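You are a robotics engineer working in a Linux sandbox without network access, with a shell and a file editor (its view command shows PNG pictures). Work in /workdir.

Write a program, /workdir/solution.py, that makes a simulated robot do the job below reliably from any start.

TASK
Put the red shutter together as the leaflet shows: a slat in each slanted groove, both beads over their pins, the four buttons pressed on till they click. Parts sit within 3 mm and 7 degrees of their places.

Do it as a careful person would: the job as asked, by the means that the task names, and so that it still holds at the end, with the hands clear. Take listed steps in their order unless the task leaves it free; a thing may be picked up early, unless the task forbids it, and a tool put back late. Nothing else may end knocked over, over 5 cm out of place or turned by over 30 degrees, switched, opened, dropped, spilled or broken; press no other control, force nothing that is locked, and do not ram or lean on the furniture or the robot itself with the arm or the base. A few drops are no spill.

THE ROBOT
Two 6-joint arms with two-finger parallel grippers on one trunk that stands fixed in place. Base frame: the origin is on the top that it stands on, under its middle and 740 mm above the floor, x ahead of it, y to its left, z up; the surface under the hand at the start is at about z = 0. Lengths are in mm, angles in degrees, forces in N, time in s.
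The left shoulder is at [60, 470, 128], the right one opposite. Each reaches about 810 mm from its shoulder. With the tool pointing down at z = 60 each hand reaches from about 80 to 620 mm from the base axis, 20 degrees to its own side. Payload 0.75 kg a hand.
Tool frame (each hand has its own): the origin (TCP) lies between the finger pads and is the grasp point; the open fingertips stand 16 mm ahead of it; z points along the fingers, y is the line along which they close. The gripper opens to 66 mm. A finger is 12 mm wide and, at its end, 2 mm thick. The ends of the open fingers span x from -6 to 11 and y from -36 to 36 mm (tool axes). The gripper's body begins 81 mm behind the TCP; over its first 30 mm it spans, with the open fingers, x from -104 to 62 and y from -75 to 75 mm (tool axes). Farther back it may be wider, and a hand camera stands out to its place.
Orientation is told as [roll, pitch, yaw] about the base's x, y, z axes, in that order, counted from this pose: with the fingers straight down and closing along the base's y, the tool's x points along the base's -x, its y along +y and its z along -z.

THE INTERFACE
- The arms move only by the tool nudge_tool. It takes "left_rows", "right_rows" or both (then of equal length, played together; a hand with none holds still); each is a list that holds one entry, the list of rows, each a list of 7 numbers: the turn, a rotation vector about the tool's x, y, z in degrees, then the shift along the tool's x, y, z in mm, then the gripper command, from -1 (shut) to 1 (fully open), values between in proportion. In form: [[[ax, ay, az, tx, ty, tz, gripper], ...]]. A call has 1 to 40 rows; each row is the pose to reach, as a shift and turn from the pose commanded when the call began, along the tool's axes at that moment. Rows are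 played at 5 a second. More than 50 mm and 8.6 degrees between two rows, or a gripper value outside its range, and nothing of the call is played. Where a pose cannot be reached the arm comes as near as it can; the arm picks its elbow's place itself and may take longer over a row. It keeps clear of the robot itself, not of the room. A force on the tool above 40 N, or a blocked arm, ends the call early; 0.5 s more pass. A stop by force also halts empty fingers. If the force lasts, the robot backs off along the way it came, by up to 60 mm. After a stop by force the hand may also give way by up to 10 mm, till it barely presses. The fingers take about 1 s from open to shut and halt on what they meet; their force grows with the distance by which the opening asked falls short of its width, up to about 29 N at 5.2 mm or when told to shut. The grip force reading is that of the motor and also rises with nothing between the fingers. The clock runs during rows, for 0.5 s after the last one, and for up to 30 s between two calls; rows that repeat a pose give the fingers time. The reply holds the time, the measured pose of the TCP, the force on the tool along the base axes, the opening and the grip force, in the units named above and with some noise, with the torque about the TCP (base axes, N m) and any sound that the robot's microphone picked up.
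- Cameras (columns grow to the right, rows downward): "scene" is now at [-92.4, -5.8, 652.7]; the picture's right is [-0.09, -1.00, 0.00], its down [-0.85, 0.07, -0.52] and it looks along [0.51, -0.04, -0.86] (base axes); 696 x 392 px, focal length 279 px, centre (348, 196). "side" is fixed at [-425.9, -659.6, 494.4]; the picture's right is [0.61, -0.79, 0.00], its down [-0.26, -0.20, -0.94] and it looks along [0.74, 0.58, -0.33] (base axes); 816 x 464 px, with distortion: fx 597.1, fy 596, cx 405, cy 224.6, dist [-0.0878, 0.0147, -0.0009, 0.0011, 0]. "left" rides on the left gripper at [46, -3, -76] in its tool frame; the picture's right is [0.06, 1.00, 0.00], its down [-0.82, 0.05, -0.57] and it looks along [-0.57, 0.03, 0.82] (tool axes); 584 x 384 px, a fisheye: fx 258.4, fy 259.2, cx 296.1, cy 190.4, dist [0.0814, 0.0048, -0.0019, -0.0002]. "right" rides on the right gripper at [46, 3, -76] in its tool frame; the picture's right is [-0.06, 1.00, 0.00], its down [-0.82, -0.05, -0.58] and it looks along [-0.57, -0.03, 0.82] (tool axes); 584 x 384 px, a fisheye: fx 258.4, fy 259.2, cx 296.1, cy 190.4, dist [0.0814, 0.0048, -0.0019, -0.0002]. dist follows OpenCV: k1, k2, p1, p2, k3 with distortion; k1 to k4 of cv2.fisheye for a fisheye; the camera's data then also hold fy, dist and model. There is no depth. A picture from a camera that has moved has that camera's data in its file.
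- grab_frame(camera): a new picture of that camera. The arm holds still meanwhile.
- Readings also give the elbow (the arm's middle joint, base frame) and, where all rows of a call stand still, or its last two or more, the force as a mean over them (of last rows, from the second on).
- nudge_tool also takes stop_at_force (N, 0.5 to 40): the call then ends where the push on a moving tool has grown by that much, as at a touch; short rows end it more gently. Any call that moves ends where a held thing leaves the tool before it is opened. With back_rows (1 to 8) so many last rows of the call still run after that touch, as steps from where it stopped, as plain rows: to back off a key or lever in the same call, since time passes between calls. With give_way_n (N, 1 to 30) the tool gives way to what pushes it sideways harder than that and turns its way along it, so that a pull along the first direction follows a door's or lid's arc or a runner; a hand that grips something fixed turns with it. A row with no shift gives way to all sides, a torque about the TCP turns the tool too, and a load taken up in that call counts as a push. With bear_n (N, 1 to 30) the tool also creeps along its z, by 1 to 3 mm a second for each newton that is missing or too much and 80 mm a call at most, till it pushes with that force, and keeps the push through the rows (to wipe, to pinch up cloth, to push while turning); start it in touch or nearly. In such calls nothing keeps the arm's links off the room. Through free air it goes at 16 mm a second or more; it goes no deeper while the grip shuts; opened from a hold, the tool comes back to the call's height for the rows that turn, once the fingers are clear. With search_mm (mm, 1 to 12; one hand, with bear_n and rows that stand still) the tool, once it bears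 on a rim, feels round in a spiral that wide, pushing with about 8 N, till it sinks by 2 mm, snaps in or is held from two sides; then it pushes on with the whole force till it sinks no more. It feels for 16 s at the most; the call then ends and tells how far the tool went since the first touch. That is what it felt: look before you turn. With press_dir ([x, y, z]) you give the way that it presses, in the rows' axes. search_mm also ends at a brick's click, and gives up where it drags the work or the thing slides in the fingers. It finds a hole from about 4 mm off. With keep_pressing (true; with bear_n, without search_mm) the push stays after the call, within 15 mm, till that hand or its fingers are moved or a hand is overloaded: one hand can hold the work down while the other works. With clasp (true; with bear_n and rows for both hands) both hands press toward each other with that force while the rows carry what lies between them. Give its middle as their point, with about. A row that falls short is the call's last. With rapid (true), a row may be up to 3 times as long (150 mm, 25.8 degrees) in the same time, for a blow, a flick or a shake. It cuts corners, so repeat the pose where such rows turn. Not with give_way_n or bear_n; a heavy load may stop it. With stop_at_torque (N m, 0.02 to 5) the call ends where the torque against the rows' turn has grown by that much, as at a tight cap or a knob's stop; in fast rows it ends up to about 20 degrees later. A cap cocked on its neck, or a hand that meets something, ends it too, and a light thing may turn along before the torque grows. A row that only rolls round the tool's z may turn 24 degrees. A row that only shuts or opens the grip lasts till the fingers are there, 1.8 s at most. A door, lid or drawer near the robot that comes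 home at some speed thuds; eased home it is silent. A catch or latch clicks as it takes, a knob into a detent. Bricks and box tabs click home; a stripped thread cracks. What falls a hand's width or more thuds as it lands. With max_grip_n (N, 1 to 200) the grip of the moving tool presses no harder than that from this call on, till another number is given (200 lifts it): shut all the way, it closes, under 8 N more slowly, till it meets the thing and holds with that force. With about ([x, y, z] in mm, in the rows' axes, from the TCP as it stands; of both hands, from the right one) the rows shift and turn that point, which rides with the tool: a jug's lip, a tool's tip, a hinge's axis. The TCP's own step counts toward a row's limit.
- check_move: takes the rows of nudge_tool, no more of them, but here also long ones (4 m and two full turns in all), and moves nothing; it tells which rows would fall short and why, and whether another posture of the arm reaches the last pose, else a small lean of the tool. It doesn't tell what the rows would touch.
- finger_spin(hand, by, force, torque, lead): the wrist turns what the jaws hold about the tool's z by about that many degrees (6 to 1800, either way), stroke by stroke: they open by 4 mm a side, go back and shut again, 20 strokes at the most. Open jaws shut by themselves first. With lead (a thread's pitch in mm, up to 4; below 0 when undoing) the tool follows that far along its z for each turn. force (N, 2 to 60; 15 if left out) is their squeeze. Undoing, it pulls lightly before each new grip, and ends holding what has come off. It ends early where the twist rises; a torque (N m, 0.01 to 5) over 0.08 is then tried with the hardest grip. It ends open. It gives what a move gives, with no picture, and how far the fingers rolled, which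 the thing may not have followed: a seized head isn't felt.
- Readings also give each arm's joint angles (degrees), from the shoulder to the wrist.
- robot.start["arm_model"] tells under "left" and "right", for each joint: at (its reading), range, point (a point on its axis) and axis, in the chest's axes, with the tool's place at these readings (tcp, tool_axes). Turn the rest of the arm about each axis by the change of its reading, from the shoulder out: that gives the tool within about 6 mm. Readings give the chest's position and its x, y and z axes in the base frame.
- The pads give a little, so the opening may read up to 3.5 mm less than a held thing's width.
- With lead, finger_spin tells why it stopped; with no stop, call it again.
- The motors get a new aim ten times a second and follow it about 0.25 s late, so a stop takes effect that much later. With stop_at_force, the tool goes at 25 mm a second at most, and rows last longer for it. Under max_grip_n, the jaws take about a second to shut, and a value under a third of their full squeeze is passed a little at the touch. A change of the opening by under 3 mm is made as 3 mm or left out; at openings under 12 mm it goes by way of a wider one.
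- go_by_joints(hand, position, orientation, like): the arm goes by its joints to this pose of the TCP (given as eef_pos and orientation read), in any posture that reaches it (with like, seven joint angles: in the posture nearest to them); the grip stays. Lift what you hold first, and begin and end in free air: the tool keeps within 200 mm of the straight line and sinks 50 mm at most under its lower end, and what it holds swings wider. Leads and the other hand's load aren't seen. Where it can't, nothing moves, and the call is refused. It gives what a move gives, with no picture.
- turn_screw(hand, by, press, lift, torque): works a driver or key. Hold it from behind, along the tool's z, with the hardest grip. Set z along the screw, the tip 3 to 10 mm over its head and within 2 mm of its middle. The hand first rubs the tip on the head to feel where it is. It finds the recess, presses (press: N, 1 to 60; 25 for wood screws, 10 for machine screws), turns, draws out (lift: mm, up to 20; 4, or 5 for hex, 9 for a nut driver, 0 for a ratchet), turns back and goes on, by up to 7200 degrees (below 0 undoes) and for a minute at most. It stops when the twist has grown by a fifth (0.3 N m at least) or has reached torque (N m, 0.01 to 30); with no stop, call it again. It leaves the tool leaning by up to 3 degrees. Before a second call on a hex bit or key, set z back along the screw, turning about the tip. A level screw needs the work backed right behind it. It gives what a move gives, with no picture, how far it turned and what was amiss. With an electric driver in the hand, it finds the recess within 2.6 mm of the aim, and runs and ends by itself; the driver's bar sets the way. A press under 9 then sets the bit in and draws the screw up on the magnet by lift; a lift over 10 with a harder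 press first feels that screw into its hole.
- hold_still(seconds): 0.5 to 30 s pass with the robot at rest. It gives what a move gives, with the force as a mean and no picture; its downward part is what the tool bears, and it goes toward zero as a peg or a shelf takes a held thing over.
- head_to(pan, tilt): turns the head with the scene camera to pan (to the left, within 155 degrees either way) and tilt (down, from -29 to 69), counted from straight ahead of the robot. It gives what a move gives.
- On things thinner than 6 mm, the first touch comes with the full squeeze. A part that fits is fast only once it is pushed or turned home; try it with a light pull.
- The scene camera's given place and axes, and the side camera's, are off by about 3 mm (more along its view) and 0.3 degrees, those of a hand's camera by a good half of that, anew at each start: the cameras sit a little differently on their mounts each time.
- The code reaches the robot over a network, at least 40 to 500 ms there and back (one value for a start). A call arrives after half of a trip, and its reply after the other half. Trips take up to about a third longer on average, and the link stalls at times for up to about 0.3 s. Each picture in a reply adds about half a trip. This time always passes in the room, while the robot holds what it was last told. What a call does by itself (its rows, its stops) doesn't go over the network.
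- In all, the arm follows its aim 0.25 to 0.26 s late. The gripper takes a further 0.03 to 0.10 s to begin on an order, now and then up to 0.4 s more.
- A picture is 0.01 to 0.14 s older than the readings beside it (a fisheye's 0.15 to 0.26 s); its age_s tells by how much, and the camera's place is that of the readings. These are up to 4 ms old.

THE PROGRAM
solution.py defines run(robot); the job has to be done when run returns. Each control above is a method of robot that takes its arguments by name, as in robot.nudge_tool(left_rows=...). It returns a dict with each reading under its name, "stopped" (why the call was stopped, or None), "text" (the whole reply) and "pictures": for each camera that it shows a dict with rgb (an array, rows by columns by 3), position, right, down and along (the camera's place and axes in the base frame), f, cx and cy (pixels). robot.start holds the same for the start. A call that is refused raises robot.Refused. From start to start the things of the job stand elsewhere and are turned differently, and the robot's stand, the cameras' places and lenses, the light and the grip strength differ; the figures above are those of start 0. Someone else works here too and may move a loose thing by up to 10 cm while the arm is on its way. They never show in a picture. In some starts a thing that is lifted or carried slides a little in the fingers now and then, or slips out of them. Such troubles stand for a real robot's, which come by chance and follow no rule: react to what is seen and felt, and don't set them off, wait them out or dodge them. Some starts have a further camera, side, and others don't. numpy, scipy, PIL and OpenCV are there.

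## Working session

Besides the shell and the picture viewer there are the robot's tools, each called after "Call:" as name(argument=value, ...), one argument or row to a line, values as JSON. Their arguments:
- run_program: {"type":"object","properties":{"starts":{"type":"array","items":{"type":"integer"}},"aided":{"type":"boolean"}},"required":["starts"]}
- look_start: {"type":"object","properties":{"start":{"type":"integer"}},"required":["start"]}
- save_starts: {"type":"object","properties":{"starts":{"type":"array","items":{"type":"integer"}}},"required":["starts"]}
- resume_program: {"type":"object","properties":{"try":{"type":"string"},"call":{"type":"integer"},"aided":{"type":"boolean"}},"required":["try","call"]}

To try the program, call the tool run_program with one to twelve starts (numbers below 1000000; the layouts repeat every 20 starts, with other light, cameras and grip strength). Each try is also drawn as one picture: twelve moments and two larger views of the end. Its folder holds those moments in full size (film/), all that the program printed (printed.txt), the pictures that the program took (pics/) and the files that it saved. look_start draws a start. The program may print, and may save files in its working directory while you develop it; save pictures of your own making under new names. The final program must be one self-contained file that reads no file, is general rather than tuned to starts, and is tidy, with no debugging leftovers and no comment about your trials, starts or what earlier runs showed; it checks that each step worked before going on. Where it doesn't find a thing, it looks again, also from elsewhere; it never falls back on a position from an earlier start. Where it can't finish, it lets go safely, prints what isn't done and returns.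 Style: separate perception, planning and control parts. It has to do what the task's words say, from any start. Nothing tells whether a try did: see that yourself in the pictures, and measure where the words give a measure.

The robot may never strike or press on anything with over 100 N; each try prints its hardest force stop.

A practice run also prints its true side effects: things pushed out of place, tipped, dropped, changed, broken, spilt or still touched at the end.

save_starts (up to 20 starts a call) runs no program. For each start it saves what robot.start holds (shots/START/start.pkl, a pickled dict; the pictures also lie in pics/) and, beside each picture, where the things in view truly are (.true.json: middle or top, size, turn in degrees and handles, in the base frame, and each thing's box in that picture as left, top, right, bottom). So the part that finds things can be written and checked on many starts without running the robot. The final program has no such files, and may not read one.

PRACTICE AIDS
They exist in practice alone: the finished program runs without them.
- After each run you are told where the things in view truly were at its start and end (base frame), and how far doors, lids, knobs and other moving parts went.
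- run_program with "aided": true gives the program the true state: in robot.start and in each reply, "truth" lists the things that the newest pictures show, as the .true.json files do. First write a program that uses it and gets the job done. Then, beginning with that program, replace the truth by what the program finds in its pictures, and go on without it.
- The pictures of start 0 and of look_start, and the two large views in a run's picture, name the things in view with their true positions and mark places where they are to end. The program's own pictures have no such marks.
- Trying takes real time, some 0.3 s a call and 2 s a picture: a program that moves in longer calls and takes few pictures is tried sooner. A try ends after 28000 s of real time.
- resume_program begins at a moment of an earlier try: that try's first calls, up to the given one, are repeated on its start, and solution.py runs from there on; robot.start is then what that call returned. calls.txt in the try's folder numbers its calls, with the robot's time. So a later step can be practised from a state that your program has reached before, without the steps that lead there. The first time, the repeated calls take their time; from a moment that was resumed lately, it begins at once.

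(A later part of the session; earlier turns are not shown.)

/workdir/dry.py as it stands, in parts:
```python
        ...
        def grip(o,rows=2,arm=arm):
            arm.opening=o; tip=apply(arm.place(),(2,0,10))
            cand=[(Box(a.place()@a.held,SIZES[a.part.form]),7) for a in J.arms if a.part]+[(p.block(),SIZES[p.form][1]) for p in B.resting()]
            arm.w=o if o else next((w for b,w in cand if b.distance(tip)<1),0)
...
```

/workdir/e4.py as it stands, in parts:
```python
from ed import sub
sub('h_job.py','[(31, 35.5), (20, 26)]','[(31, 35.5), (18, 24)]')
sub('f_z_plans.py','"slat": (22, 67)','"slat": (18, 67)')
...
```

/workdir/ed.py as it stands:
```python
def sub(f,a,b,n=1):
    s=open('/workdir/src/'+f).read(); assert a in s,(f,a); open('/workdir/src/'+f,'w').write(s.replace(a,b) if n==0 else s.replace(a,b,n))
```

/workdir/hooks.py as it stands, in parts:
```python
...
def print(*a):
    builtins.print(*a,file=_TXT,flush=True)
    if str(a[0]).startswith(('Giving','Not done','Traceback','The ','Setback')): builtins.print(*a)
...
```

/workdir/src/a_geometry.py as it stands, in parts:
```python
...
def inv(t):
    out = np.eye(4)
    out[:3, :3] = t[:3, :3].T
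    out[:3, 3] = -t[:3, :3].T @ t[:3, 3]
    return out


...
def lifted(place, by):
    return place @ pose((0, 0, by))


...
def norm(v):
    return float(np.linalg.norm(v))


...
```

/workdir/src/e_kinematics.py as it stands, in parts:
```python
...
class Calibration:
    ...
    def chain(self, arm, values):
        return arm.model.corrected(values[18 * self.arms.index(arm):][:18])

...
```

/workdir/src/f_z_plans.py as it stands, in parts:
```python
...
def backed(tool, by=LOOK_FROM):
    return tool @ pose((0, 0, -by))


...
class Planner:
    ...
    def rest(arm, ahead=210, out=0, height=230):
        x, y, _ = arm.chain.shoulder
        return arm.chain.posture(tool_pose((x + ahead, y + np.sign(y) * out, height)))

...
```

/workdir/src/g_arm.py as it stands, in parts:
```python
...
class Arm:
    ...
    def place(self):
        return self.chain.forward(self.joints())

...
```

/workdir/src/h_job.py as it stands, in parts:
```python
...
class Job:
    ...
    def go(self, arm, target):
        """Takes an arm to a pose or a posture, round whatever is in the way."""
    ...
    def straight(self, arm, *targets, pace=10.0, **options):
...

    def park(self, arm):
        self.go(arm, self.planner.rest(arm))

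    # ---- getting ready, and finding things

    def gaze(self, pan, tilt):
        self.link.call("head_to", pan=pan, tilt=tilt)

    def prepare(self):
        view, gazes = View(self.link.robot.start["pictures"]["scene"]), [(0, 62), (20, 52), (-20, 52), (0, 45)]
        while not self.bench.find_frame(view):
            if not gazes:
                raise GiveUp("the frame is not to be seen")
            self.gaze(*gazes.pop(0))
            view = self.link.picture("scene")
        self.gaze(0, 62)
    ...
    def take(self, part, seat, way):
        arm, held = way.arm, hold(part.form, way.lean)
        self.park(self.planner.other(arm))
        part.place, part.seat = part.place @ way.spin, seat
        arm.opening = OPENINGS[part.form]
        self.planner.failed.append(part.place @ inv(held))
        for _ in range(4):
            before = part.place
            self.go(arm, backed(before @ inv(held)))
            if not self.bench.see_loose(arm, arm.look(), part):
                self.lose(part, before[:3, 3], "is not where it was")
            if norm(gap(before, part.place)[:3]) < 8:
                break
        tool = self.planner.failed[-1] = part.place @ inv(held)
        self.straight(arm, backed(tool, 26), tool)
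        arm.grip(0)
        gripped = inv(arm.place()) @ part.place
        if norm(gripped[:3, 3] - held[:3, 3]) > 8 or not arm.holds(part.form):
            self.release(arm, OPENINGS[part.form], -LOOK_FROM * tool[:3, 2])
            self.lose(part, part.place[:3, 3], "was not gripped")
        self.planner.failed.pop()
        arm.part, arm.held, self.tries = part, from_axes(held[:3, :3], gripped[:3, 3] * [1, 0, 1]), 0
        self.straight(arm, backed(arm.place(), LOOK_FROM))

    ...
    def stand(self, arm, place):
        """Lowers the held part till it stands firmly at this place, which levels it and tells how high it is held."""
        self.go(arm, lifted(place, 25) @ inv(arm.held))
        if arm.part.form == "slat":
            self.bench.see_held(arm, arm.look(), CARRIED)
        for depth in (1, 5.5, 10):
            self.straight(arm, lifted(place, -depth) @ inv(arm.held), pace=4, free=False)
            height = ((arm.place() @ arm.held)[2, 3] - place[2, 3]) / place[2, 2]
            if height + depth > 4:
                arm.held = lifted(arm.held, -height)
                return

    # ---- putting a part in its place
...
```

```bash
cd /workdir && cat src/f_planning.py src/f_z_plans.py src/g_arm.py
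```

```text
class Blocked(Exception):
    """A step cannot be done from here."""


class GiveUp(Exception):
    """The job cannot be finished."""


def rod(a, b, width):
    along = unit(b - a)
    across = unit(np.cross(along, X if abs(along[2]) > 0.9 else Z))
    return Box(from_axes(np.array([along, across, np.cross(along, across)]).T, (a + b) / 2), (norm(b - a), width, width))


HAND_BODY = [Box.between((-27, -76, -97), (27, 76, -68)),        # the fingers' rail, in the tool's axes
             Box.between((27, -9, -92), (62, 9, -68)),           # the camera
             Box.between((-104, -24, -142), (-27, 24, -90)),     # the bracket across from it
             Box.between((-40, -34, -230), (32, 34, -97))]       # the wrist


def finger_slices(opening, marks):
    """The fingers are wedges: for each, blocks between these distances from its tip."""
    return [Box.between((-4 - 0.42 * min(far, 58), s * opening / 2, 16 - near),
                        (8 + 0.48 * min(far, 58), s * (opening / 2 + min(2 + 0.43 * far, 25)), 16 - far))
            for s in (1, -1) for near, far in marks]


@functools.lru_cache(maxsize=None)
def hand_points(opening):
    slices = finger_slices(opening, [(s, s) for s in (0, 5, 10, 15, 21, 28, 36, 46, 58, 72)])
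    return np.vstack([block.surface(16) for block in HAND_BODY + slices])


def arm_blocks(chain, q, opening):
    tool, _, points = chain.frames(q)
    hand = HAND_BODY + finger_slices(opening, ((0, 8), (8, 20), (20, 38), (38, 84)))
    return [rod(points[1], points[2], 90), rod(points[2], points[4], 70)] + [block.moved(tool) for block in hand]


def pillar(foot, width, height):
    return [Box(pose(foot + Z * height / 2, (0, 0, yaw)), (width, 0.27 * width, height)) for yaw in range(0, 180, 30)]


def robot_feet(chains):
    """What the camera post and the arms stand on."""
    blocks = pillar(np.zeros(3), 104, 55) + [Box.between((-40, -40, 55), (40, 40, 115))]
    for chain in chains:
        foot = chain.shoulder * [1, 1, 0]
        blocks += pillar(foot, 204, 10) + pillar(foot, 132, 82) + pillar(foot, 110, 170)
        blocks.append(Box.between(foot + (-200, -55, 0), foot + (-60, 55, 62)))
    return blocks


class Space:
    """The room as one arm has to mind it, with this opening and this load (a block in the tool's axes)."""

    def __init__(self, chain, blocks, opening, load=None):
        self.chain = chain
        self.points = hand_points(round(opening))
        self.load = np.empty((0, 3)) if load is None else load.surface(12)
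        self.back = np.array([inv(block.place) for block in blocks])
        self.half = np.array([block.half for block in blocks])

    def room(self, points, most=45.0):
        """How far these points are from the nearest block."""
        middle = points.mean(0)
        reach = np.linalg.norm(points - middle, axis=1).max() + most
        near = box_distance(self.back[:, :3, :3] @ middle + self.back[:, :3, 3], self.half) < reach
        local = points @ self.back[near, :3, :3].transpose(0, 2, 1) + self.back[near, None, :3, 3]
        return box_distance(local, self.half[near, None]).min(initial=most)

    def clearance(self, q, with_load=True):
        tool, _, joints = self.chain.frames(q)
        points = apply(tool, np.vstack([self.points, self.load]) if with_load else self.points)
        forearm = joints[2] + np.linspace(0, 1, 9)[:, None] * (joints[4] - joints[2])
        upper = rod(joints[1], joints[2], 80)
        least = min(points[:, 2].min(), self.room(points), self.room(forearm, 77) - 32, upper.distance(points).min())
        return min(least, self.leeway(q)) if norm(tool[:3, 3] - self.chain.shoulder) < 300 else least

    def leeway(self, q):
        """How far the hand is from the ring round the arm's foot that the robot keeps it out of."""
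        x, y, z = (apply(self.chain.as_read.forward(q), hand_points(66)) - self.chain.shoulder * [1, 1, 0]).T
        return box_distance(np.c_[np.hypot(x, y), z - 64], np.array([110, 22])).min()

    def allows(self, tool, clearance, ease=4.0, with_load=True):
        """The posture for this pose if it is easy and clear enough, else None."""
        q = self.chain.posture(tool)
        return q if q is not None and self.chain.ease(q) >= ease and self.clearance(q, with_load) >= clearance else None

    def line(self, q, target):
        """Postures along the straight way from q to a pose, or None."""
        path = [q]
        for tool in steps_between(self.chain.forward(q), target, 14, 3):
            q = self.chain.solve(tool, q)
            if q is None or self.chain.ease(q) < min(1, self.chain.ease(path[0]) - 1) or np.abs(q - path[-1]).max() > 20:
                return None
            path.append(q)
        return path

    @staticmethod
    def swing(a, b):
        return list(np.linspace(a, b, 2 + int(np.abs(b - a).max() / 2)))

    def is_clear(self, path, ends, margin=16.0):
        """Whether the path keeps the margin, or near the route's ends at least as much room as they have."""
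        places, needed = np.array([self.chain.forward(q)[:3, 3] for q in path]), margin
        for end in ends:
            apart = np.linalg.norm(places - self.chain.forward(end)[:3, 3], axis=1)
            needed = np.minimum(needed, self.clearance(end) - 1.5 + 0.2 * np.maximum(apart - 25, 0))
        return all(self.clearance(q) >= least for q, least in zip(path, needed))

    def exits(self, q):
        """Ways out of a posture into freer air: none, or upward and toward the shoulder."""
        yield [q]
        tool = self.chain.forward(q)
        inward = unit((self.chain.shoulder - tool[:3, 3]) * [1, 1, 0])
        for up, back in ((35, 0), (70, 0), (35, 50), (70, 60), (130, 30), (130, 120), (200, 100), (60, -80), (150, -100)):
            path = self.line(q, shifted(tool, Z * up + inward * back))
            if path and self.is_clear(path, [q]):
                yield path

    def route(self, q, goal, by_way_of):
        """A clear path between two postures."""
        direct = self.line(q, self.chain.forward(goal))
        if direct and np.abs(direct[-1] - goal).max() < 5 and self.is_clear(direct, [q, goal]):
            return direct
        pairs = sorted(((a, b[::-1]) for b in list(self.exits(goal)) for a in list(self.exits(q))),
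                       key=lambda pair: len(pair[0]) + len(pair[1]))
        for middle in [[]] + [[posture] for posture in by_way_of]:
            for out, into in pairs:
                stops = [out[-1]] + middle + [into[0]]
                across = [p for a, b in zip(stops, stops[1:]) for p in self.swing(a, b)]
                if self.is_clear(across, [q, goal]):
                    return out + across + into
        raise Blocked("no clear way for the arm")


OPENINGS = {"slat": 20.0, "flat slat": 46.0, "bead": 35.0, "button": 30.0}      # the fingers as they come down on a part
RELEASES = {"slat": 14.0, "bead": 35.0, "button": 28.0}                         # and as they leave it in its seat
LEANS = {"slat": (0, 10, 20), "flat slat": (0, 20, -20), "bead": (0, 12), "button": (0, 14, 28, -14, -28, -40)}
SEAT_HEIGHTS = {"slat": (18, 67), "bead": (2, 47), "button": (0, 47)}      # the lowest and highest stop over a seat
LOOK_FROM, WIDE = 50.0, 66.0
PASSING, SETTING_DOWN = 6, 100          # what these ways to change the grip cost in merit
TIGHTEST = -4                           # the least clearance at a grip, since the blocks are larger than the things
FALLEN = 50                             # the merit of taking a fallen part, which may lie on others

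# From a slat's axes in the hand that gives it to its axes in the hand that takes it, and how far the first points down.
HANDOVERS = {"slat": ([turned((0, 180, 0))], 0),
             "flat slat": ([turned((0, 0, 180)) @ turned((quarter, 0, 0)) for quarter in (90, -90)], 45)}


def hold(form, lean):
    """A part's pose in the tool's axes: fingers across its y, leaning so that they point toward its +x."""
    tips = {"slat": (-34, 0, -2), "flat slat": (-34, 0, -3 + 0.1 * abs(lean)), "bead": (-94, 0, -3.2),
            "button": (0.1 * lean, 0, -5.2 + 0.1 * abs(lean))}[form]
    return inv(pose(tips, (0, -lean, 0)) @ tool_pose((0, 0, 0)) @ pose((-2, 0, -16)))


def backed(tool, by=LOOK_FROM):
    return tool @ pose((0, 0, -by))


class Way:
    """How an arm holds a part at one place: the turn of the part's axes about their z, and the fingers' lean."""

    def __init__(self, arm, spin, lean, merit):
        self.arm, self.spin, self.lean, self.merit = arm, turned((0, 0, spin)), lean, merit


class Planner:
    """Chooses arms, grips and paths."""

    def __init__(self, bench):
        self.bench = bench
        self.failed = []            # the tool's poses in grips that came to nothing
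        self.tightest = TIGHTEST

    def other(self, arm):
        return self.bench.arms[arm is self.bench.arms[0]]

    def space(self, arm, opening=None, without=(), alone=False):
        other, blocks = self.other(arm), self.bench.obstacles(without)
        if not alone:
            blocks += arm_blocks(other.chain, other.joints(), other.gap())
            blocks += [Box(other.place() @ other.held, SIZES[other.part.form])] if other.part else []
        load = None
        if arm.part:        # with room for it to slide and droop in the fingers
            size = SIZES[arm.part.form]
            load = Box(arm.held, size + Z * (10 + 0.1 * size[0]))
        return Space(arm.chain, blocks, arm.gap() if opening is None else opening, load)

    @staticmethod
    def rest(arm, ahead=210, out=0, height=230):
        x, y, _ = arm.chain.shoulder
        return arm.chain.posture(tool_pose((x + ahead, y + np.sign(y) * out, height)))

    def viewpoint(self, point, across):
        """An arm and a posture from which its camera sees this point, with the fingers' line near that direction."""
        arms = sorted(self.bench.arms, key=lambda arm: norm(arm.chain.shoulder - point))
        spaces = [self.space(arm, WIDE, alone=True) for arm in arms]
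        for lean, distance in ((0, 190), (18, 190), (0, 140), (35, 170), (50, 150)):
            for arm, space in zip(arms, spaces):
                options = []
                for bearing, spin in itertools.product(range(0, 360 if lean else 1, 45), range(0, 360, 30)):
                    tool = pose(point, lean * turned((0, 0, bearing))[:3, 0]) @ tool_pose((0, 0, 0), (0, 0, spin)) @ pose((30, 0, -distance))
                    q = space.allows(tool, 25, 8)
                    if q is not None:
                        options.append((100 * abs(tool[:3, 1] @ across) - abs(q[5]) / 10, q))
                if options:
                    return arm, max(options, key=lambda option: option[0])[1]
        raise Blocked("no arm can look there")

    def merit(self, space, tools, ease):
        """How comfortable the worst of these poses is; None if one is out of reach or too tight."""
        worst = np.inf
        for tool in tools:
            q = space.chain.posture(tool)
            if q is None or space.chain.ease(q) < ease:
                return None
            clearance = space.clearance(q, with_load=False)
            if clearance < self.tightest:
                return None
            worst = min(worst, min(space.chain.ease(q), 20) + 3 * min(clearance, 4) + 10 * min(clearance, 0) - abs(q[5]) / 30)
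        return worst

    def ways(self, arm, form, place, opening, leans=(), heights=None, without=(), grip=None):
        """The best way for each lean in which this arm can hold a part at this place, or for a given grip.

        The hand has to get there from these heights, or else along its fingers."""
        space, best = self.space(arm, opening, without, alone=True), {}
        grips = {lean: hold(form, lean) for lean in leans} if grip is None else {0: grip}
        for (lean, held), spin in itertools.product(grips.items(), range(0, 360, 20 if form == "button" else 180)):
            tool = place @ turned((0, 0, spin)) @ inv(held)
            if any(norm(gap(tool, other)) < 12 for other in self.failed):
                continue
            tools = [shifted(tool, place[:3, 2] * h) for h in heights] if heights else [tool, backed(tool)]
            merit = self.merit(space, tools, 6 if grip is None else 2)
            if merit is not None and (lean not in best or merit - abs(lean) / 4 > best[lean].merit):
                best[lean] = Way(arm, spin, lean, merit - abs(lean) / 4)
        return sorted(best.values(), key=lambda way: -way.merit)

    def takes(self, part):
        return [way for arm in self.bench.arms
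                for way in self.ways(arm, part.form, part.place, OPENINGS[part.form], LEANS[part.form], without=[part])]

    def puts(self, arm, kind, seat, grip=None):
        leans = (0,) if kind == "slat" else LEANS[kind]
        return self.ways(arm, kind, self.bench.frame @ seat, RELEASES[kind], leans, SEAT_HEIGHTS[kind], grip=grip)

    def delivery(self, arm):
        """The best way to seat the part that this arm holds; None if it had better change its grip."""
        part = arm.part
        own = self.puts(arm, part.kind, part.seat, arm.held)
        if part.kind == "slat":
            square = part.form == "slat" and norm(gap(arm.held, hold("slat", 0))[3:]) < 8
            rivals = self.puts(self.other(arm), "slat", part.seat)
            own = [way for way in own if square and all(way.merit >= rival.merit - PASSING for rival in rivals)]
        return own[0] if own else None

    @staticmethod
    def change_of_grip(part, take, put):
        if (take.arm, take.lean, part.form) == (put.arm, put.lean, part.kind):
            return 0
        return PASSING * (1 if take.arm is not put.arm else 3) if part.kind == "slat" else SETTING_DOWN

    def options(self, parts, seats):
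        """For each part and seat, the best take and put: in one grip if that can be."""
        puts, table = [[way for arm in self.bench.arms for way in self.puts(arm, parts[0].kind, seat)] for seat in seats], {}
        for part in parts:
            takes = self.takes(part)
            for index, ends in enumerate(puts):
                pairs = [(a.merit + b.merit - self.change_of_grip(part, a, b) + FALLEN * (part.form != part.kind), a, b)
                         for a in takes for b in ends]
                if pairs:
                    table[part, index] = max(pairs, key=lambda pair: pair[0])
        return table

    def choose(self, kind, seats):
        """The part, its seat and the way to take it, for the next step. If there is none, more is allowed next time."""
        parts = self.bench.loose(kind)
        table = self.options(parts, seats)
        self.tightest = TIGHTEST if table else max(self.tightest - 3, 2.5 * TIGHTEST)
        if not table:
            self.failed.clear()
            return None
        best = (-np.inf, None)
        for order in itertools.permutations(parts + [None] * (len(seats) - len(parts)), len(seats)):
            pairs = [pair for pair in zip(order, range(len(seats))) if pair in table]
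            total = sum(table[pair][0] + 1000 for pair in pairs)
            if pairs and total > best[0]:
                best = (total, pairs[0])
        part, index = best[1]
        return part, seats[index], table[part, index][1]

    def free_spot(self, arm, seat=None):
        """A pose on the bare table where the arm can set its part down; if a seat is given, handy for taking it there."""
        form = arm.part.form
        space, here = self.space(arm, alone=True), arm.place()[:3, 3]
        ends = [] if seat is None else [way for each in self.bench.arms for way in self.puts(each, form, seat)]
        spots = [Part(form, pose((x, y, SIZES[form][2] / 2), (0, 0, yaw))) for x in range(60, 461, 40) for y in range(-400, 401, 40)
                 for yaw in ((0,) if form == "button" else (0, 90))]
        rooms = {spot: space.room(spot.block().surface(12), 50) for spot in spots}
        for spot in sorted(spots, key=lambda spot: norm(spot.place[:3, 3] - here) - 12 * rooms[spot]):
            ways = rooms[spot] > 8 and self.ways(arm, form, spot.place, OPENINGS[form], heights=(6, LOOK_FROM), grip=arm.held)
            if ways and (not ends or any(a.merit > 15 and not self.change_of_grip(spot, a, b) for a in self.takes(spot) for b in ends)):
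                return spot.place @ ways[0].spin
        raise Blocked(f"no room to set the {form} down")

    def meeting(self, giver):
        """Where the giver is to hold out its slat to the other hand, and the turn to the slat's axes in that hand."""
        taker, (turns, dip), options = self.other(giver), HANDOVERS[giver.part.form], []
        spaces, side = [self.space(arm, alone=True) for arm in (giver, taker, taker)], np.sign(giver.chain.shoulder[1])
        for x, z, spin, turn in itertools.product((260, 320, 380), (210, 250, 300), range(0, 360, 30), turns):
            place = pose((x, 0, z), ((dip - 90) * side, 0, 0)) @ turned((0, 0, spin))
            taking = place @ turn @ inv(hold("slat", 0))
            postures = [space.chain.posture(tool) for space, tool in zip(spaces, (place @ inv(giver.held), taking, backed(taking)))]
            if all(q is not None and giver.chain.ease(q) > 15 for q in postures):
                twist = max(np.abs(q[[3, 5]]).max() for q in postures)
                options.append((z + 2 * twist, place, turn, postures))
        for _, place, turn, postures in sorted(options, key=lambda option: option[0]):
            if all(space.clearance(q) > 30 for space, q in zip(spaces, postures)):
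                return place, turn
        raise Blocked("no place to pass the slat from hand to hand")


# ============================== control ==============================

CAMERA_SEATS = {"left": (46.4, -2.8, -76.0), "right": (46.4, 2.8, -76.0)}        # in the tools' axes


class Link:
    """The robot, with its newest readings."""

    def __init__(self, robot):
        self.robot, self.reading, self.clicked = robot, dict(robot.start), False
        self.chest = from_axes(np.array(robot.start["chest axes"]).T, robot.start["chest position"])

    def call(self, name, **arguments):
        try:
            reply = getattr(self.robot, name)(**arguments)
        except self.robot.Refused as refusal:
            raise Blocked(str(refusal)) from refusal
        self.reading.update(reply)
        self.clicked |= any(sound in str(reply.get("heard", "")) for sound in ("click", "snap"))
        return reply

    def picture(self, camera):
        return View(self.call("grab_frame", camera=camera)["pictures"][camera])


class Friction:
    """How far each joint's aim has to lead it, from its load and the way it moves; learnt as the arm lands."""

    USUAL = np.array([[0, 0.14, 0, 0], [-0.1, 0.2, -0.15, 0.09], [-0.1, 0.2, -0.1, 0.03],
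                      [0, 0.15, -0.2, 0], [0.05, 0.17, -0.2, 0], [0, 0.17, 0, 0]])
    SPREAD, NOISE = np.array([0.08, 0.08, 0.03, 0.03]), 0.1

    def __init__(self):
        self.factors = self.USUAL.copy()
        self.doubt = np.tile(np.diag(self.SPREAD ** 2), (6, 1, 1))

    @staticmethod
    def terms(loads, way):
        return np.stack([np.ones(6), way, loads, way * np.abs(loads)], 1)

    def lead(self, loads, way):
        return (self.factors * self.terms(loads, way)).sum(1)

    def learn(self, loads, way, lead):
        surprise = np.clip(lead - self.lead(loads, way), -0.3, 0.3)
        for j, terms in enumerate(self.terms(loads, way)):
            if way[j]:
                self.doubt[j, :2, :2] += np.eye(2) * 0.012 ** 2
                gain = self.doubt[j] @ terms / (terms @ self.doubt[j] @ terms + self.NOISE ** 2)
                self.factors[j] += gain * surprise[j]
                self.doubt[j] -= np.outer(gain, terms @ self.doubt[j])


class Arm:
    """One arm: `model` is the arm as its readings tell it, `chain` as it truly is."""

    STIFFNESS = np.radians([60, 245, 225, 57, 85, 10])          # N m a degree

    def __init__(self, link, side):
        self.link, self.side = link, side
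        self.aim, self.aim_known = self.read(), False
        mount = inv(self.aim) @ View(link.robot.start["pictures"][side]).place
        mount[:3, 3] = CAMERA_SEATS[side]
        self.model = self.chain = Chain(link.reading["arm_model"][side], link.chest, mount)
        self.friction = Friction()
        self.opening, self.part, self.held = self.width(), None, None

    def value(self, name):
        return self.link.reading[f"{self.side}_{name}"]

    def read(self):
        return tool_pose(self.value("eef_pos"), self.value("orientation"))

    def width(self):
        return self.value("width")

    def gap(self):
        return max(self.opening, self.width())

    def holds(self, form):
        return -4 < self.width() - SIZES[form][1] < 3

    def joints(self):
        rough = np.array(self.value("joint angles"))[JOINTS]
        exact = self.model.solve(self.read(), rough)
        return rough if exact is None or np.abs(exact - rough).max() > 3 else exact

    def place(self):
        return self.chain.forward(self.joints())

    def look(self):
        view = self.link.picture(self.side)
        view.joints = self.joints()
        self.locate(view)
        return view

    def locate(self, view):
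        view.tool = self.chain.forward(view.joints)
        view.place = view.tool @ self.chain.mount

    def aim_for(self, q, way=np.zeros(6), push=None):
        """The aim that brings the joints there, moving that way; push is a point and a force to bring to bear on it."""
        aim = q + self.friction.lead(self.model.loads(q), way)
        if push is not None:
            _, axes, points = self.chain.frames(q)
            aim = aim + (np.cross(push[0] - points, push[1]) * axes).sum(1) / 1000 / self.STIFFNESS
        return self.model.forward(aim)

    def renew_aim(self):
        """Sets the aim afresh to where the arm is; for free air."""
        aim = self.aim_for(self.joints())
        angles = Rotation.from_matrix(aim[:3, :3] @ DOWN).as_euler("xyz", degrees=True)
        self.link.call("go_by_joints", hand=self.side, position=aim[:3, 3].tolist(), orientation=angles.tolist(),
                       like=list(self.value("joint angles")))
        self.aim, self.aim_known = aim, True

    def play(self, aims, **options):
        """Plays these aims, one a row. Tells whether all of them were played."""
        grip = float(np.clip(self.opening / 33 - 1, -1, 1))
        aims = [step for a, b in zip([self.aim, *aims], aims) for step in steps_between(a, b, 48, 8)]
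        for first in range(0, len(aims), 40):
            some = aims[first:first + 40]
            steps = [inv(self.aim) @ aim for aim in some]
            rows = [[*turn_of(step).tolist(), *step[:3, 3].tolist(), grip] for step in steps]
            reply = self.link.call("nudge_tool", **{f"{self.side}_rows": [rows]}, **options)
            self.aim = some[-1]
            if reply["stopped"] or "short by" in reply["text"]:
                self.aim, self.aim_known = self.aim_for(self.joints()), False
                return False
        return True

    def paced(self, path, pace):
        """The path cut into rows of at most so many millimetres, with a gentle start and end."""
        poses = [self.chain.forward(q) for q in path]
        steps = np.array([gap(a, b) for a, b in zip(poses, poses[1:])])
        costs = np.maximum(np.linalg.norm(steps[:, :3], axis=1) / pace, np.linalg.norm(steps[:, 3:], axis=1) / 6.5)
        marks = np.r_[0, np.cumsum(costs + 1e-6)]
        shares = np.r_[0.5, np.ones(int(np.ceil(max(marks[-1] - 1.1, 0)))), 0.4, 0.2]
        stops = np.r_[0, np.cumsum(shares)] / shares.sum() * marks[-1]
        return np.stack([np.interp(stops, marks, joint) for joint in np.transpose(path)], 1)

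    def follow(self, path, pace=38.0, free=True, **options):
        """Goes along a path of postures, each joint's aim leading it by its friction."""
        rows = self.paced(path, pace)
        changes = np.diff(rows, axis=0)
        moves = np.abs(changes).sum(0) > 0.07
        ways = np.sign(changes) * moves
        aims = [self.aim_for(q, way) for q, way in zip([rows[0], *rows[1:], rows[-1]], [ways[0], *ways, ways[-1]])]
        done = self.play(aims, **options)
        if done and free:
            read, loads = self.joints(), self.model.loads(rows[-1])
            slid = np.abs(rows[-1] - rows[max(-5, -len(rows))]) > 0.5
            aimed = self.model.solve(self.aim, read)
            if self.aim_known and aimed is not None:
                self.friction.learn(loads, ways[-1] * slid, aimed - read)
        return done

    def push(self, point, force):
        """Brings this force to bear on a point that the hand touches."""
        q = self.joints()
        way = np.sign(np.linalg.solve(self.chain.jacobian(q)[1], np.r_[force, 0, 0, 0])) * [0, 1, 1, 0, 0, 0]
        return self.play([self.aim_for(q, way, (point, force))] * 2)

    def grip(self, opening, rows=2):
        self.opening = opening
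        self.play([self.aim] * rows)
```

```bash
cd /workdir && cat bt.py mkres.py && python3 bt.py 030 | head -80
```

```text
import sys,glob,re
for d in sorted(glob.glob('runs/%s*'%sys.argv[1])):
    L=open(d+'/log.txt').read().split('\n'); print('==',d[5:])
    for i,l in enumerate(L):
        if 'TAKE button' in l:
            blk=[]
            for m in L[i+1:]:
                if 'TAKE' in m: break
                blk.append(m)
            t='\n'.join(blk); g=lambda p:(re.search(p,t) or [0,''])[1]
            sq=lambda s:re.sub(r'\s+',' ',s)
            print(sq(l.split('TAKE')[0]+l.split('->')[1].split('t=')[0]),'| d',sq(g(r'held d \[(.*?)\]'))[:14],g(r'held d \[.*?\] (\S+)'),'| ab',sq(g(r'above \[(.*?)\]'))[:14],'| st',sq(g(r'stage \[(.*?)\]'))[:14],'F',g(r'stage .*?F \[(.*?)\]'),'MISS'*('MISS' in t),'NOFIT'*('NOFIT' in t))
# mkres.py run [call] : lists the snapshots, or writes res.py for the one at that call
import sys,pickle,base64,zlib
start,S=pickle.load(open('/workdir/runs/'+sys.argv[1]+'/snaps.pkl','rb'))
if len(sys.argv)<3:
    print(' '.join('%d:%d%s%s'%(s['n'],sum(p[3] for p in s['parts']),'h'*any(a[3] is not None for a in s['arms']),'u'*bool(s['unchecked'])) for s in S))
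else:
    s=[s for s in S if s['n']==int(sys.argv[2])][-1]
    open('/workdir/res.py','w').write("\nimport base64,zlib\nSTART,SNAP=pickle.loads(zlib.decompress(base64.b64decode(%r)))\ndef go(robot): (step if 'step' in globals() else carry_on)(restore(robot,START,SNAP))\n"%base64.b64encode(zlib.compress(pickle.dumps((start,s)))))
== 030_start40
c339 p89 [ 86. -130. 68.] right 0  | d   | ab  | st  F   
c348 p91 [ 86. -130. 68.] right -40  | d 0. 0. 0. 0. 0. 21/0.63 | ab  0.8 -0.7 16.1 | st -0.8 -0.5 8.4  F 1.0, 3.9, 10.8 MISS NOFIT
c372 p94 [ 86. -130. 68.] right 0  | d  0.1 -0.1 0. 0 30/0.87 | ab  0.1 0.4 12.2  | st -0.5 0.3 2.3 0 F 5.6, 4.9, 1.1  
c396 p97 [ 86. 130. 68.] left 0  | d  0.2 0.1 0. -0 33/0.89 | ab  0.3 0.2 15.8  | st  2.1 0. 6.2 -0 F 1.5, -1.1, 8.8 MISS NOFIT
c420 p100 [ 86. 130. 68.] left 0  | d -0.9 0. -0. -0 27/0.84 | ab -0.2 -0.1 12.8 | st  0.3 -0. 7.4 0 F 1.5, -1.3, 14.5 MISS 
c440 p103 [ 86. 130. 68.] left 0  | d -1.3 0.1 -0. 0 31/0.86 | ab -0.4 0.3 14.2  | st  0.7 0.1 1.2 - F 5.8, -3.5, 7.4  
c462 p106 [ -86. -130. 68.] right 0  | d  0.3 -0.2 0. 0 30/1.00 | ab -0.4 0.2 12.4  | st  0.2 -0.2 1.6  F -1.2, 0.3, 6.3  
c484 p109 [-86. 130. 68.] left 0  | d  0.5 0.1 0. 0. 35/0.92 | ab  0.2 -0. 13.7  | st  0.2 0.1 1.9 0 F 0.7, -0.1, 3.3  
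== 030_start41
c332 p90 [ 86. -130. 68.] right 0  | d -0.2 -0.1 -0.  33/0.83 | ab  1.4 0.1 16. - | st  0.9 -0.1 7.6  F 0.4, 0.1, 11.9 MISS 
c357 p93 [ 86. -130. 68.] right 0  | d -1.1 -0.1 -0.  31/0.82 | ab  0.8 -0.1 14.8 | st  1.5 -0.2 7.6  F 2.6, 1.1, 11.5 MISS 
c380 p96 [ 86. -130. 68.] right 0  | d -1.5 -0.1 -0.4 27/0.79 | ab -0.2 -0.1 13.5 | st  0.5 0.3 2. -0 F 1.8, 1.0, 4.2  
c401 p99 [ 86. 130. 68.] left -14  | d  0.8 0.1 -0. - 31/0.94 | ab -0.4 -0.4 13.7 | st -0.8 0.3 8.4 - F 8.5, -8.6, 3.6 MISS 
c423 p102 [ 86. 130. 68.] left 14  | d -0.3 0. 0.1 -0 30/0.80 | ab  0.1 -1.1 14.4 | st  0.3 -0.2 1.2  F 1.1, -1.7, 4.8  
c450 p105 [ -86. -130. 68.] right -14  | d  0.9 -0.1 0. - 35/0.97 | ab -0.4 -0.1 13.5 | st  0.5 -0.4 1.7  F 0.7, 0.4, 5.5  
c474 p108 [-86. 130. 68.] left 0  | d -0.1 0.2 0. -0 34/0.92 | ab -0.2 0.2 12.3  | st  0.4 0.5 1.7 0 F 0.2, -1.5, 3.3  
== 030_start42
c312 p84 [ 86. -130. 68.] right 0  | d -0.2 -0.2 -0.  26/0.81 | ab -0.2 0.2 14. 0 | st -0.3 0. 2. 0.  F 1.1, 1.1, 2.6  
c335 p87 [ 86. 130. 68.] left 0  | d -0.3 0. -0. 0. 31/0.89 | ab  1.1 -1. 16. - | st -0.1 -0.7 2. - F -1.2, 1.7, 2.9  
c360 p90 [ -86. -130. 68.] right 0  | d  1.1 -0.2 0. - 27/0.90 | ab -0.2 -0.1 13.6 | st -0.1 0. 1.8 0. F 2.1, 1.4, 3.4  
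c382 p93 [-86. 130. 68.] left 0  | d  0.7 0. 0. -0. 35/0.94 | ab  0.4 0.2 14.8  | st  0. -0.1 2. -0 F 0.1, 0.5, 3.2  
== 030_start43
c339 p88 [ 86. -130. 68.] right 0  | d -0.2 -0.1 -0.  32/0.87 | ab -0.2 -0.2 14.3 | st  1.1 -0.1 7.2  F 1.8, 1.0, 11.4 MISS 
c365 p91 [ 86. -130. 68.] right 0  | d -1.4 -0.1 -0.  28/0.82 | ab  0.4 -0.1 13.5 | st  1.6 -0.2 6.8  F 1.6, 0.5, 13.2 MISS 
c386 p94 [ 86. -130. 68.] right 0  | d -1.1 -0. 0.1 - 26/0.78 | ab  0.1 0.1 15.4  | st  0.5 0. 2.6 0. F 2.4, 0.8, 4.3  
c410 p97 [ 86. 130. 68.] left 14  | d -1.5 -0.1 0. - 37/0.88 | ab  0.2 0.3 15.1  | st  0.3 -1. 1.8 - F -1.2, 1.4, 3.0  
c434 p100 [ -86. -130. 68.] right -28  | d  0.3 -0.3 -0.2 26/0.81 | ab -0.3 -0.2 14.1 | st  0.4 -0.2 2.3  F 0.2, 0.5, 4.9  
c458 p103 [-86. 130. 68.] left 0  | d -0.3 -0.1 0. - 34/0.87 | ab -0. -0.3 14.1  | st 0.4 0.3 2.1 0. F -0.4, 0.8, 2.3  
== 030_start44
c315 p83 [ 86. -130. 68.] right 0  | d  0.4 -0.3 -0.  31/0.82 | ab  0.6 -0.9 13.4 | st -0.2 0.4 1.2 - F 4.2, 0.8, 7.1  
c340 p86 [ 86. 130. 68.] left 14  | d -0.6 -0.1 0. 0 35/0.85 | ab -0.1 0.2 12.6  | st  0.6 0.6 5.3 - F 3.6, -5.2, 2.0 MISS 
c361 p89 [ 86. 130. 68.] left 14  | d -0.3 -0.1 0. 0 35/0.83 | ab -0.3 -0.1 14.2 | st  1.3 0.2 6.9 0 F 3.3, -2.4, 7.3 MISS 
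c382 p92 [ 86. 130. 68.] left 14  | d -0.6 -0.1 0. - 35/0.83 | ab  0.2 -0.2 14.7 | st  0.6 0.7 2.1 - F 1.4, -1.7, 2.4  
c403 p95 [ -86. -130. 68.] right 0  | d  0.9 -0.2 0. 0 29/0.90 | ab -0.1 -0.3 13.4 | st 0.2 0.3 1.3 0. F 0.5, 1.0, 4.7  
c426 p98 [-86. 130. 68.] left 0  | d  0.5 -0.1 -0.  32/0.89 | ab  0.3 -0.2 14.9 | st 0.3 1.2 1.7 0. F 1.0, -0.1, 3.4  
== 030_start45
c355 p90 [ 86. -130. 68.] right 0  | d  0.5 -0.1 -0.  33/0.87 | ab -0.2 -0.3 14.6 | st -0.9 0.6 1.6 0 F 0.0, -0.6, 4.5  
c377 p93 [ 86. 130. 68.] left 0  | d -0. 0.2 -0. -0 35/0.97 | ab -0.3 1.2 13.3  | st -0.8 -0.4 1.8  F 0.5, -1.3, 6.0  
c403 p96 [ -86. -130. 68.] right -28  | d   | ab  | st  F   
c413 p98 [ -86. -130. 68.] right 0  | d  0.3 -0.1 0. 0 27/0.87 | ab -0.2 0.3 14.6  | st -0.2 0. 1.5 0. F 0.4, -1.1, 3.8  
c437 p102 [-86. 130. 68.] right -28  | d -0.8 -0.1 -0.2 29/0.85 | ab -0.4 0.2 15.1  | st -3.2 0.7 5.7 0 F 1.7, 1.3, 9.4 MISS 
c460 p105 [-86. 130. 68.] right 0  | d  0.4 -0.2 0. 0 31/0.97 | ab  0.4 0.8 12.8  | st  1.5 0.4 7. 0. F 1.4, 5.8, 13.6 MISS 
c484 p108 [-86. 130. 68.] right 0  | d -1.4 -0.1 -0.  28/0.88 | ab  0.3 0.5 13.5  | st  1.5 -0.2 1.2  F 0.7, 1.8, 3.6  
== 030_start46
c336 p91 [ 86. -130. 68.] right 0  | d  0.1 -0.3 -0.  31/0.91 | ab  0.2 0.4 14.9  | st  1.9 0.2 8.1 0 F 2.5, 1.4, 14.4 MISS 
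c362 p94 [ 86. -130. 68.] right 0  | d  0.3 -0.3 -0.  27/0.81 | ab -1.4 -0.6 12.9 | st -0.3 -0.2 1.7  F 1.0, 1.7, 5.0  
c388 p97 [ 86. 130. 68.] left -28  | d 0. 0. 0. 0. 0. 22/0.69 | ab  1.5 0.8 14. 0 | st  0.6 1.4 8.2 0 F 0.7, -4.4, 11.7 MISS NOFIT
c413 p100 [ 86. 130. 68.] left 14  | d  0.2 0.1 0. -0 38/0.95 | ab  0.2 -0.4 14.  | st  1.6 -0.2 6.5  F 4.2, -4.0, 11.2 MISS NOFIT
c436 p103 [ 86. 130. 68.] left 14  | d   | ab  | st  F   
c440 p105 [ 86. 130. 68.] left 14  | d -0.7 0.1 0. 0. 39/0.93 | ab  0.2 -0.4 14.7 | st -0.1 -0.3 1.5  F 1.6, -1.9, 4.1  
c461 p108 [ -86. -130. 68.] right 0  | d  0.2 -0.2 0. 0 27/0.97 | ab  0.3 0.4 14.6  | st  0.2 0. 1.8 0. F -0.8, -1.9, 4.9  
c483 p111 [-86. 130. 68.] left 0  | d  0.3 0.1 0. -0 35/0.94 | ab  0. -0.8 14.5  | st -0.1 -0.1 1.6  F 0.7, -2.3, 4.0  
== 030_start47
c316 p85 [ 86. -130. 68.] right 0  | d  0.1 -0.1 0. 0 28/0.90 | ab -0.4 0.5 14.3  | st -0.1 0.6 1.5 - F 2.1, 2.0, 7.2  
c341 p88 [ 86. 130. 68.] left -14  | d  1.4 -0.1 -0.  30/0.91 | ab  1.1 0.6 16.2  | st  0.3 -0.7 1.8  F -6.8, 8.0, 2.6  
c366 p91 [ -86. -130. 68.] right 0  | d  0.4 0. 0. -0. 28/0.90 | ab -0.4 0.1 13.5  | st  0.2 -0.1 2.2  F 1.1, 0.7, 3.9  
c393 p94 [-86. 130. 68.] left -14  | d  0.9 -0.2 -0.2 29/0.85 | ab  0.2 0.4 13.8  | st  0.5 -0.2 1.8  F 0.4, -0.8, 5.0  
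== 030_start48
c344 p91 [ 86. -130. 68.] right 28  | d  0. 0. 0. -0.  32/0.75 | ab -0.2 -0.2 13.4 | st  0.4 0.9 1.8 - F 1.3, 0.9, 3.7  NOFIT
c385 p95 [ 86. 130. 68.] left 0  | d  0.2 0.1 0. -0 32/0.84 | ab  0.3 -0.1 13.7 | st  0. 0.2 1.5 -0 F 2.8, -1.8, 7.0  
c411 p98 [ -86. -130. 68.] left -28  | d   | ab  | st  F   
c419 p102 [ -86. -130. 68.] right 0  | d  0.3 -0.2 0. 0 30/0.91 | ab  0.1 0.1 14.6  | st  1.3 -0. 1.9 0 F 1.4, 1.9, 3.7  
c445 p105 [-86. 130. 68.] left 0  | d  0.2 0.1 -0. - 37/0.97 | ab  0.2 -0.6 14.  | st  0.6 0.3 3.2 0 F -0.2, -1.9, 4.1  
== 030_start49
c314 p83 [ 86. -130. 68.] right 0  | d  0.4 -0.2 0. 0 33/0.85 | ab  0.2 -0.2 14.  | st  0.4 0.3 3.4 - F 0.1, -0.3, 8.4  
c335 p86 [ 86. 130. 68.] left 0  | d  0.5 -0. -0. 0 28/0.83 | ab -0.3 -0.3 14.4 | st -0.4 -0.3 1.5  F 1.3, -0.7, 2.6  
c357 p89 [ -86. -130. 68.] right 0  | d  0.3 -0.1 0. - 27/0.89 | ab -0.1 0.1 13.8  | st  0.4 0.1 2.7 - F 0.3, -1.4, 3.7  
c379 p92 [-86. 130. 68.] left 0  | d  0.1 -0.1 0. - 37/0.97 | ab -0.4 -0. 13.7  | st -0.2 0.1 2. 0. F 0.1, -1.2, 3.2  
== 030_start50
c315 p82 [ 86. -130. 68.] right 0  | d -0.5 -0. 0. -0 30/0.88 | ab -0.3 0.5 14.1  | st -0.1 0.5 1.8 0 F -0.2, 0.3, 4.0  
c339 p85 [ 86. 130. 68.] left 0  | d  0. 0.1 -0. -0 31/0.86 | ab  0.7 -0.7 14.8 | st -0.8 -0.6 1.8  F -5.5, 4.3, 3.5  
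c365 p88 [ -86. -130. 68.] right 0  | d  0.3 -0. 0. -0 29/0.96 | ab -0.4 -0.4 14.  | st -0.2 -0. 1.5 - F 0.6, 1.7, 4.5  
c388 p91 [-86. 130. 68.] left 0  | d -0.1 0. 0. -0. 36/0.92 | ab  0.4 -0.3 13.9 | st  0.3 -0.1 1.6  F 1.3, -1.7, 6.0  
== 030_start51
c311 p83 [ 86. -130. 68.] right 0  | d  0.3 -0.2 -0.4 26/0.72 | ab  0.3 -0.4 13.6 | st  0.3 0.5 2.3 - F 1.4, 0.8, 2.9  
c335 p86 [ 86. 130. 68.] left 14  | d -0.2 0.1 0. -0 37/0.88 | ab  0.4 0.2 13.4  | st  0.7 0.3 3.7 - F 3.6, -3.8, 10.1  NOFIT
c359 p89 [ -86. -130. 68.] right 0  | d  1. -0.2 0. 0. 28/0.88 | ab  0.5 -0.1 14.1 | st  0.2 -0.2 1.7  F 1.5, 0.5, 3.0  
c386 p92 [-86. 130. 68.] left 0  | d  0. 0.1 0. 0.  34/0.87 | ab  0. 0.4 15.7 0 | st  1.2 0.5 6.7 0 F 1.4, -2.6, 3.9 MISS 
c408 p95 [-86. 130. 68.] left 0  | d -0.9 0.1 0. -0 36/0.92 | ab -0.2 -0.5 13.6 | st  2. 0.7 6.7 0. F 0.0, 1.1, 9.8 MISS 
```

```bash
cd /workdir; grep -l search_mm *.py bak/*/* 2>/dev/null
```

```text
(no output)
```

```bash
cd /workdir && cp -r src bak/src_030 && python3 - <<'EOF'
from ed import sub
sub('h_job.py','''        tool = self.planner.failed[-1] = part.place @ inv(held)
        self.straight(arm, backed(tool, 26), tool)
        arm.grip(0)
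''','''        tool = self.planner.failed[-1] = part.place @ inv(held)
        self.straight(arm, backed(tool, 26))
        height = self.touch_down(arm, part.place, held, 0)
        if height is not None and height < 7:       # the fingertips are on the table
            part.place = lifted(part.place, height + 2)
            self.straight(arm, part.place @ inv(held), free=False)
        arm.grip(0)
''')
sub('h_job.py','''        for depth in (1, 5.5, 10):
            self.straight(arm, lifted(place, -depth) @ inv(arm.held), pace=4, free=False)
            height = ((arm.place() @ arm.held)[2, 3] - place[2, 3]) / place[2, 2]
            if height + depth > 4:
                arm.held = lifted(arm.held, -height)
                return
''','''        height = self.touch_down(arm, place, arm.held, 10)
        if height is not None:
            arm.held = lifted(arm.held, -height)
''')
sub('h_job.py','''    def park(self, arm):
        self.go(arm, self.planner.rest(arm))
''','''    def park(self, arm):
        self.go(arm, self.planner.rest(arm))

    def touch_down(self, arm, place, held, deepest):
        """Lowers the hand as if to bring a part in this grip to this place, or so much deeper, till it is held up.

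        The steps are the finer the stiffer the arm is there. Gives the height at which it was held up, or None."""
        step = np.clip((norm((place[:3, 3] - arm.chain.shoulder)[:2]) / 180) ** 2, 1.5, 4.5)
        for depth in deepest - step * np.arange(max((deepest + 8) // step - 2, 0), -1, -1):
            self.straight(arm, lifted(place, -depth) @ inv(held), pace=4, free=False)
            height = ((arm.place() @ held)[2, 3] - place[2, 3]) / place[2, 2]
            if height + depth > 0.9 * step:
                return height
        return None
''')
import numpy as np
for step in (1.5,2,2.5,3,3.5,4,4.4,4.5):
    for deepest in (0,10): print(step,deepest,deepest - step * np.arange(max((deepest + 8) // step - 2, 0), -1, -1))
EOF
for s in 40 41 43 44 45 46 51; do python3 mkres.py 030_start$s | tr ' ' '\n' | tail -32 | tr '\n' ' '; echo; done; ls runs/030_start41; head -c 900 shots/0/*scene*.true.json 2>/dev/null || ls shots | head
```

```text
1.5 0 [-4.5 -3.  -1.5  0. ]
1.5 10 [-5.  -3.5 -2.  -0.5  1.   2.5  4.   5.5  7.   8.5 10. ]
2 0 [-4 -2  0]
2 10 [-4 -2  0  2  4  6  8 10]
2.5 0 [-2.5  0. ]
2.5 10 [-2.5  0.   2.5  5.   7.5 10. ]
3 0 [0]
3 10 [-2  1  4  7 10]
3.5 0 [0.]
3.5 10 [-0.5  3.   6.5 10. ]
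4 0 [0]
4 10 [ 2  6 10]
4.4 0 [0.]
4.4 10 [ 1.2  5.6 10. ]
4.5 0 [0.]
4.5 10 [ 1.   5.5 10. ]
291:9 294:9 299:9 302:9 307:9h 320:10u 320:10 326:10h 339:11u 339:11 345:11 348:11 353:11h 366:11h 372:11 377:11h 389:12u 396:12 402:12h 413:12h 420:12 424:12h 434:12h 440:12 444:12h 455:13u 462:13 468:13h 478:14u 484:14 490:14h 503:15u 
259:8u 261:8 269:8h 278:8h 294:9u 296:9 301:9h 314:10u 314:10 320:10h 332:11u 332:11 338:11h 351:11h 357:11 361:11h 374:11h 380:11 384:11h 395:12u 401:12 407:12h 417:12h 423:12 428:12h 442:13u 450:13 456:13h 468:14u 474:14 480:14h 492:15u 
238:7h 255:8u 257:8 263:8h 271:8h 288:9u 290:9 295:9h 301:9h 311:10u 311:10 317:10h 326:10h 339:11u 339:11 345:11h 358:11h 365:11 369:11h 379:11h 386:11 390:11h 404:12u 410:12 416:12h 428:13u 434:13 440:13h 452:14u 458:14 464:14h 476:15u 
221:7 227:7h 235:7h 248:8u 250:8 256:8h 264:8h 279:9u 281:9 286:9h 298:10u 298:10 304:10h 315:11u 315:11 321:11h 335:12u 340:12 346:12h 355:12h 361:12 366:12h 375:12h 382:12 387:12h 398:13u 403:13 409:13h 420:14u 426:14 432:14h 443:15u 
283:8h 291:8h 308:9u 310:9 315:9h 326:10u 326:10 332:10h 342:10h 355:11u 355:11 361:11h 372:12u 377:12 383:12h 397:13u 403:13 410:13 413:13 418:13h 429:14u 435:14 435:14 437:14 442:14h 453:14h 460:14 465:14h 478:14h 484:14 488:14h 502:15u 
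280:8h 288:8h 302:9u 304:9 309:9h 320:10u 320:10 326:10h 336:11u 336:11 342:11h 355:11h 362:11 368:11h 382:12u 388:12 394:12h 407:12h 413:12 418:12h 430:12h 436:12 438:12 440:12 445:12h 455:13u 461:13 467:13h 478:14u 483:14 489:14h 503:15u 
218:7 224:7h 232:7h 245:8u 247:8 253:8h 261:8h 278:9u 280:9 285:9h 294:10u 294:10 300:10h 311:11u 311:11 317:11h 328:12u 335:12 341:12h 353:13u 359:13 365:13h 379:14u 386:14 392:14h 402:14h 408:14 412:14h 425:14h 431:14 435:14h 445:15u 
calls.txt
film
film.png
log.pkl
log.txt
pics
printed.txt
snaps.pkl
solution.py
0
1
10
11
12
13
14
15
16
17
```

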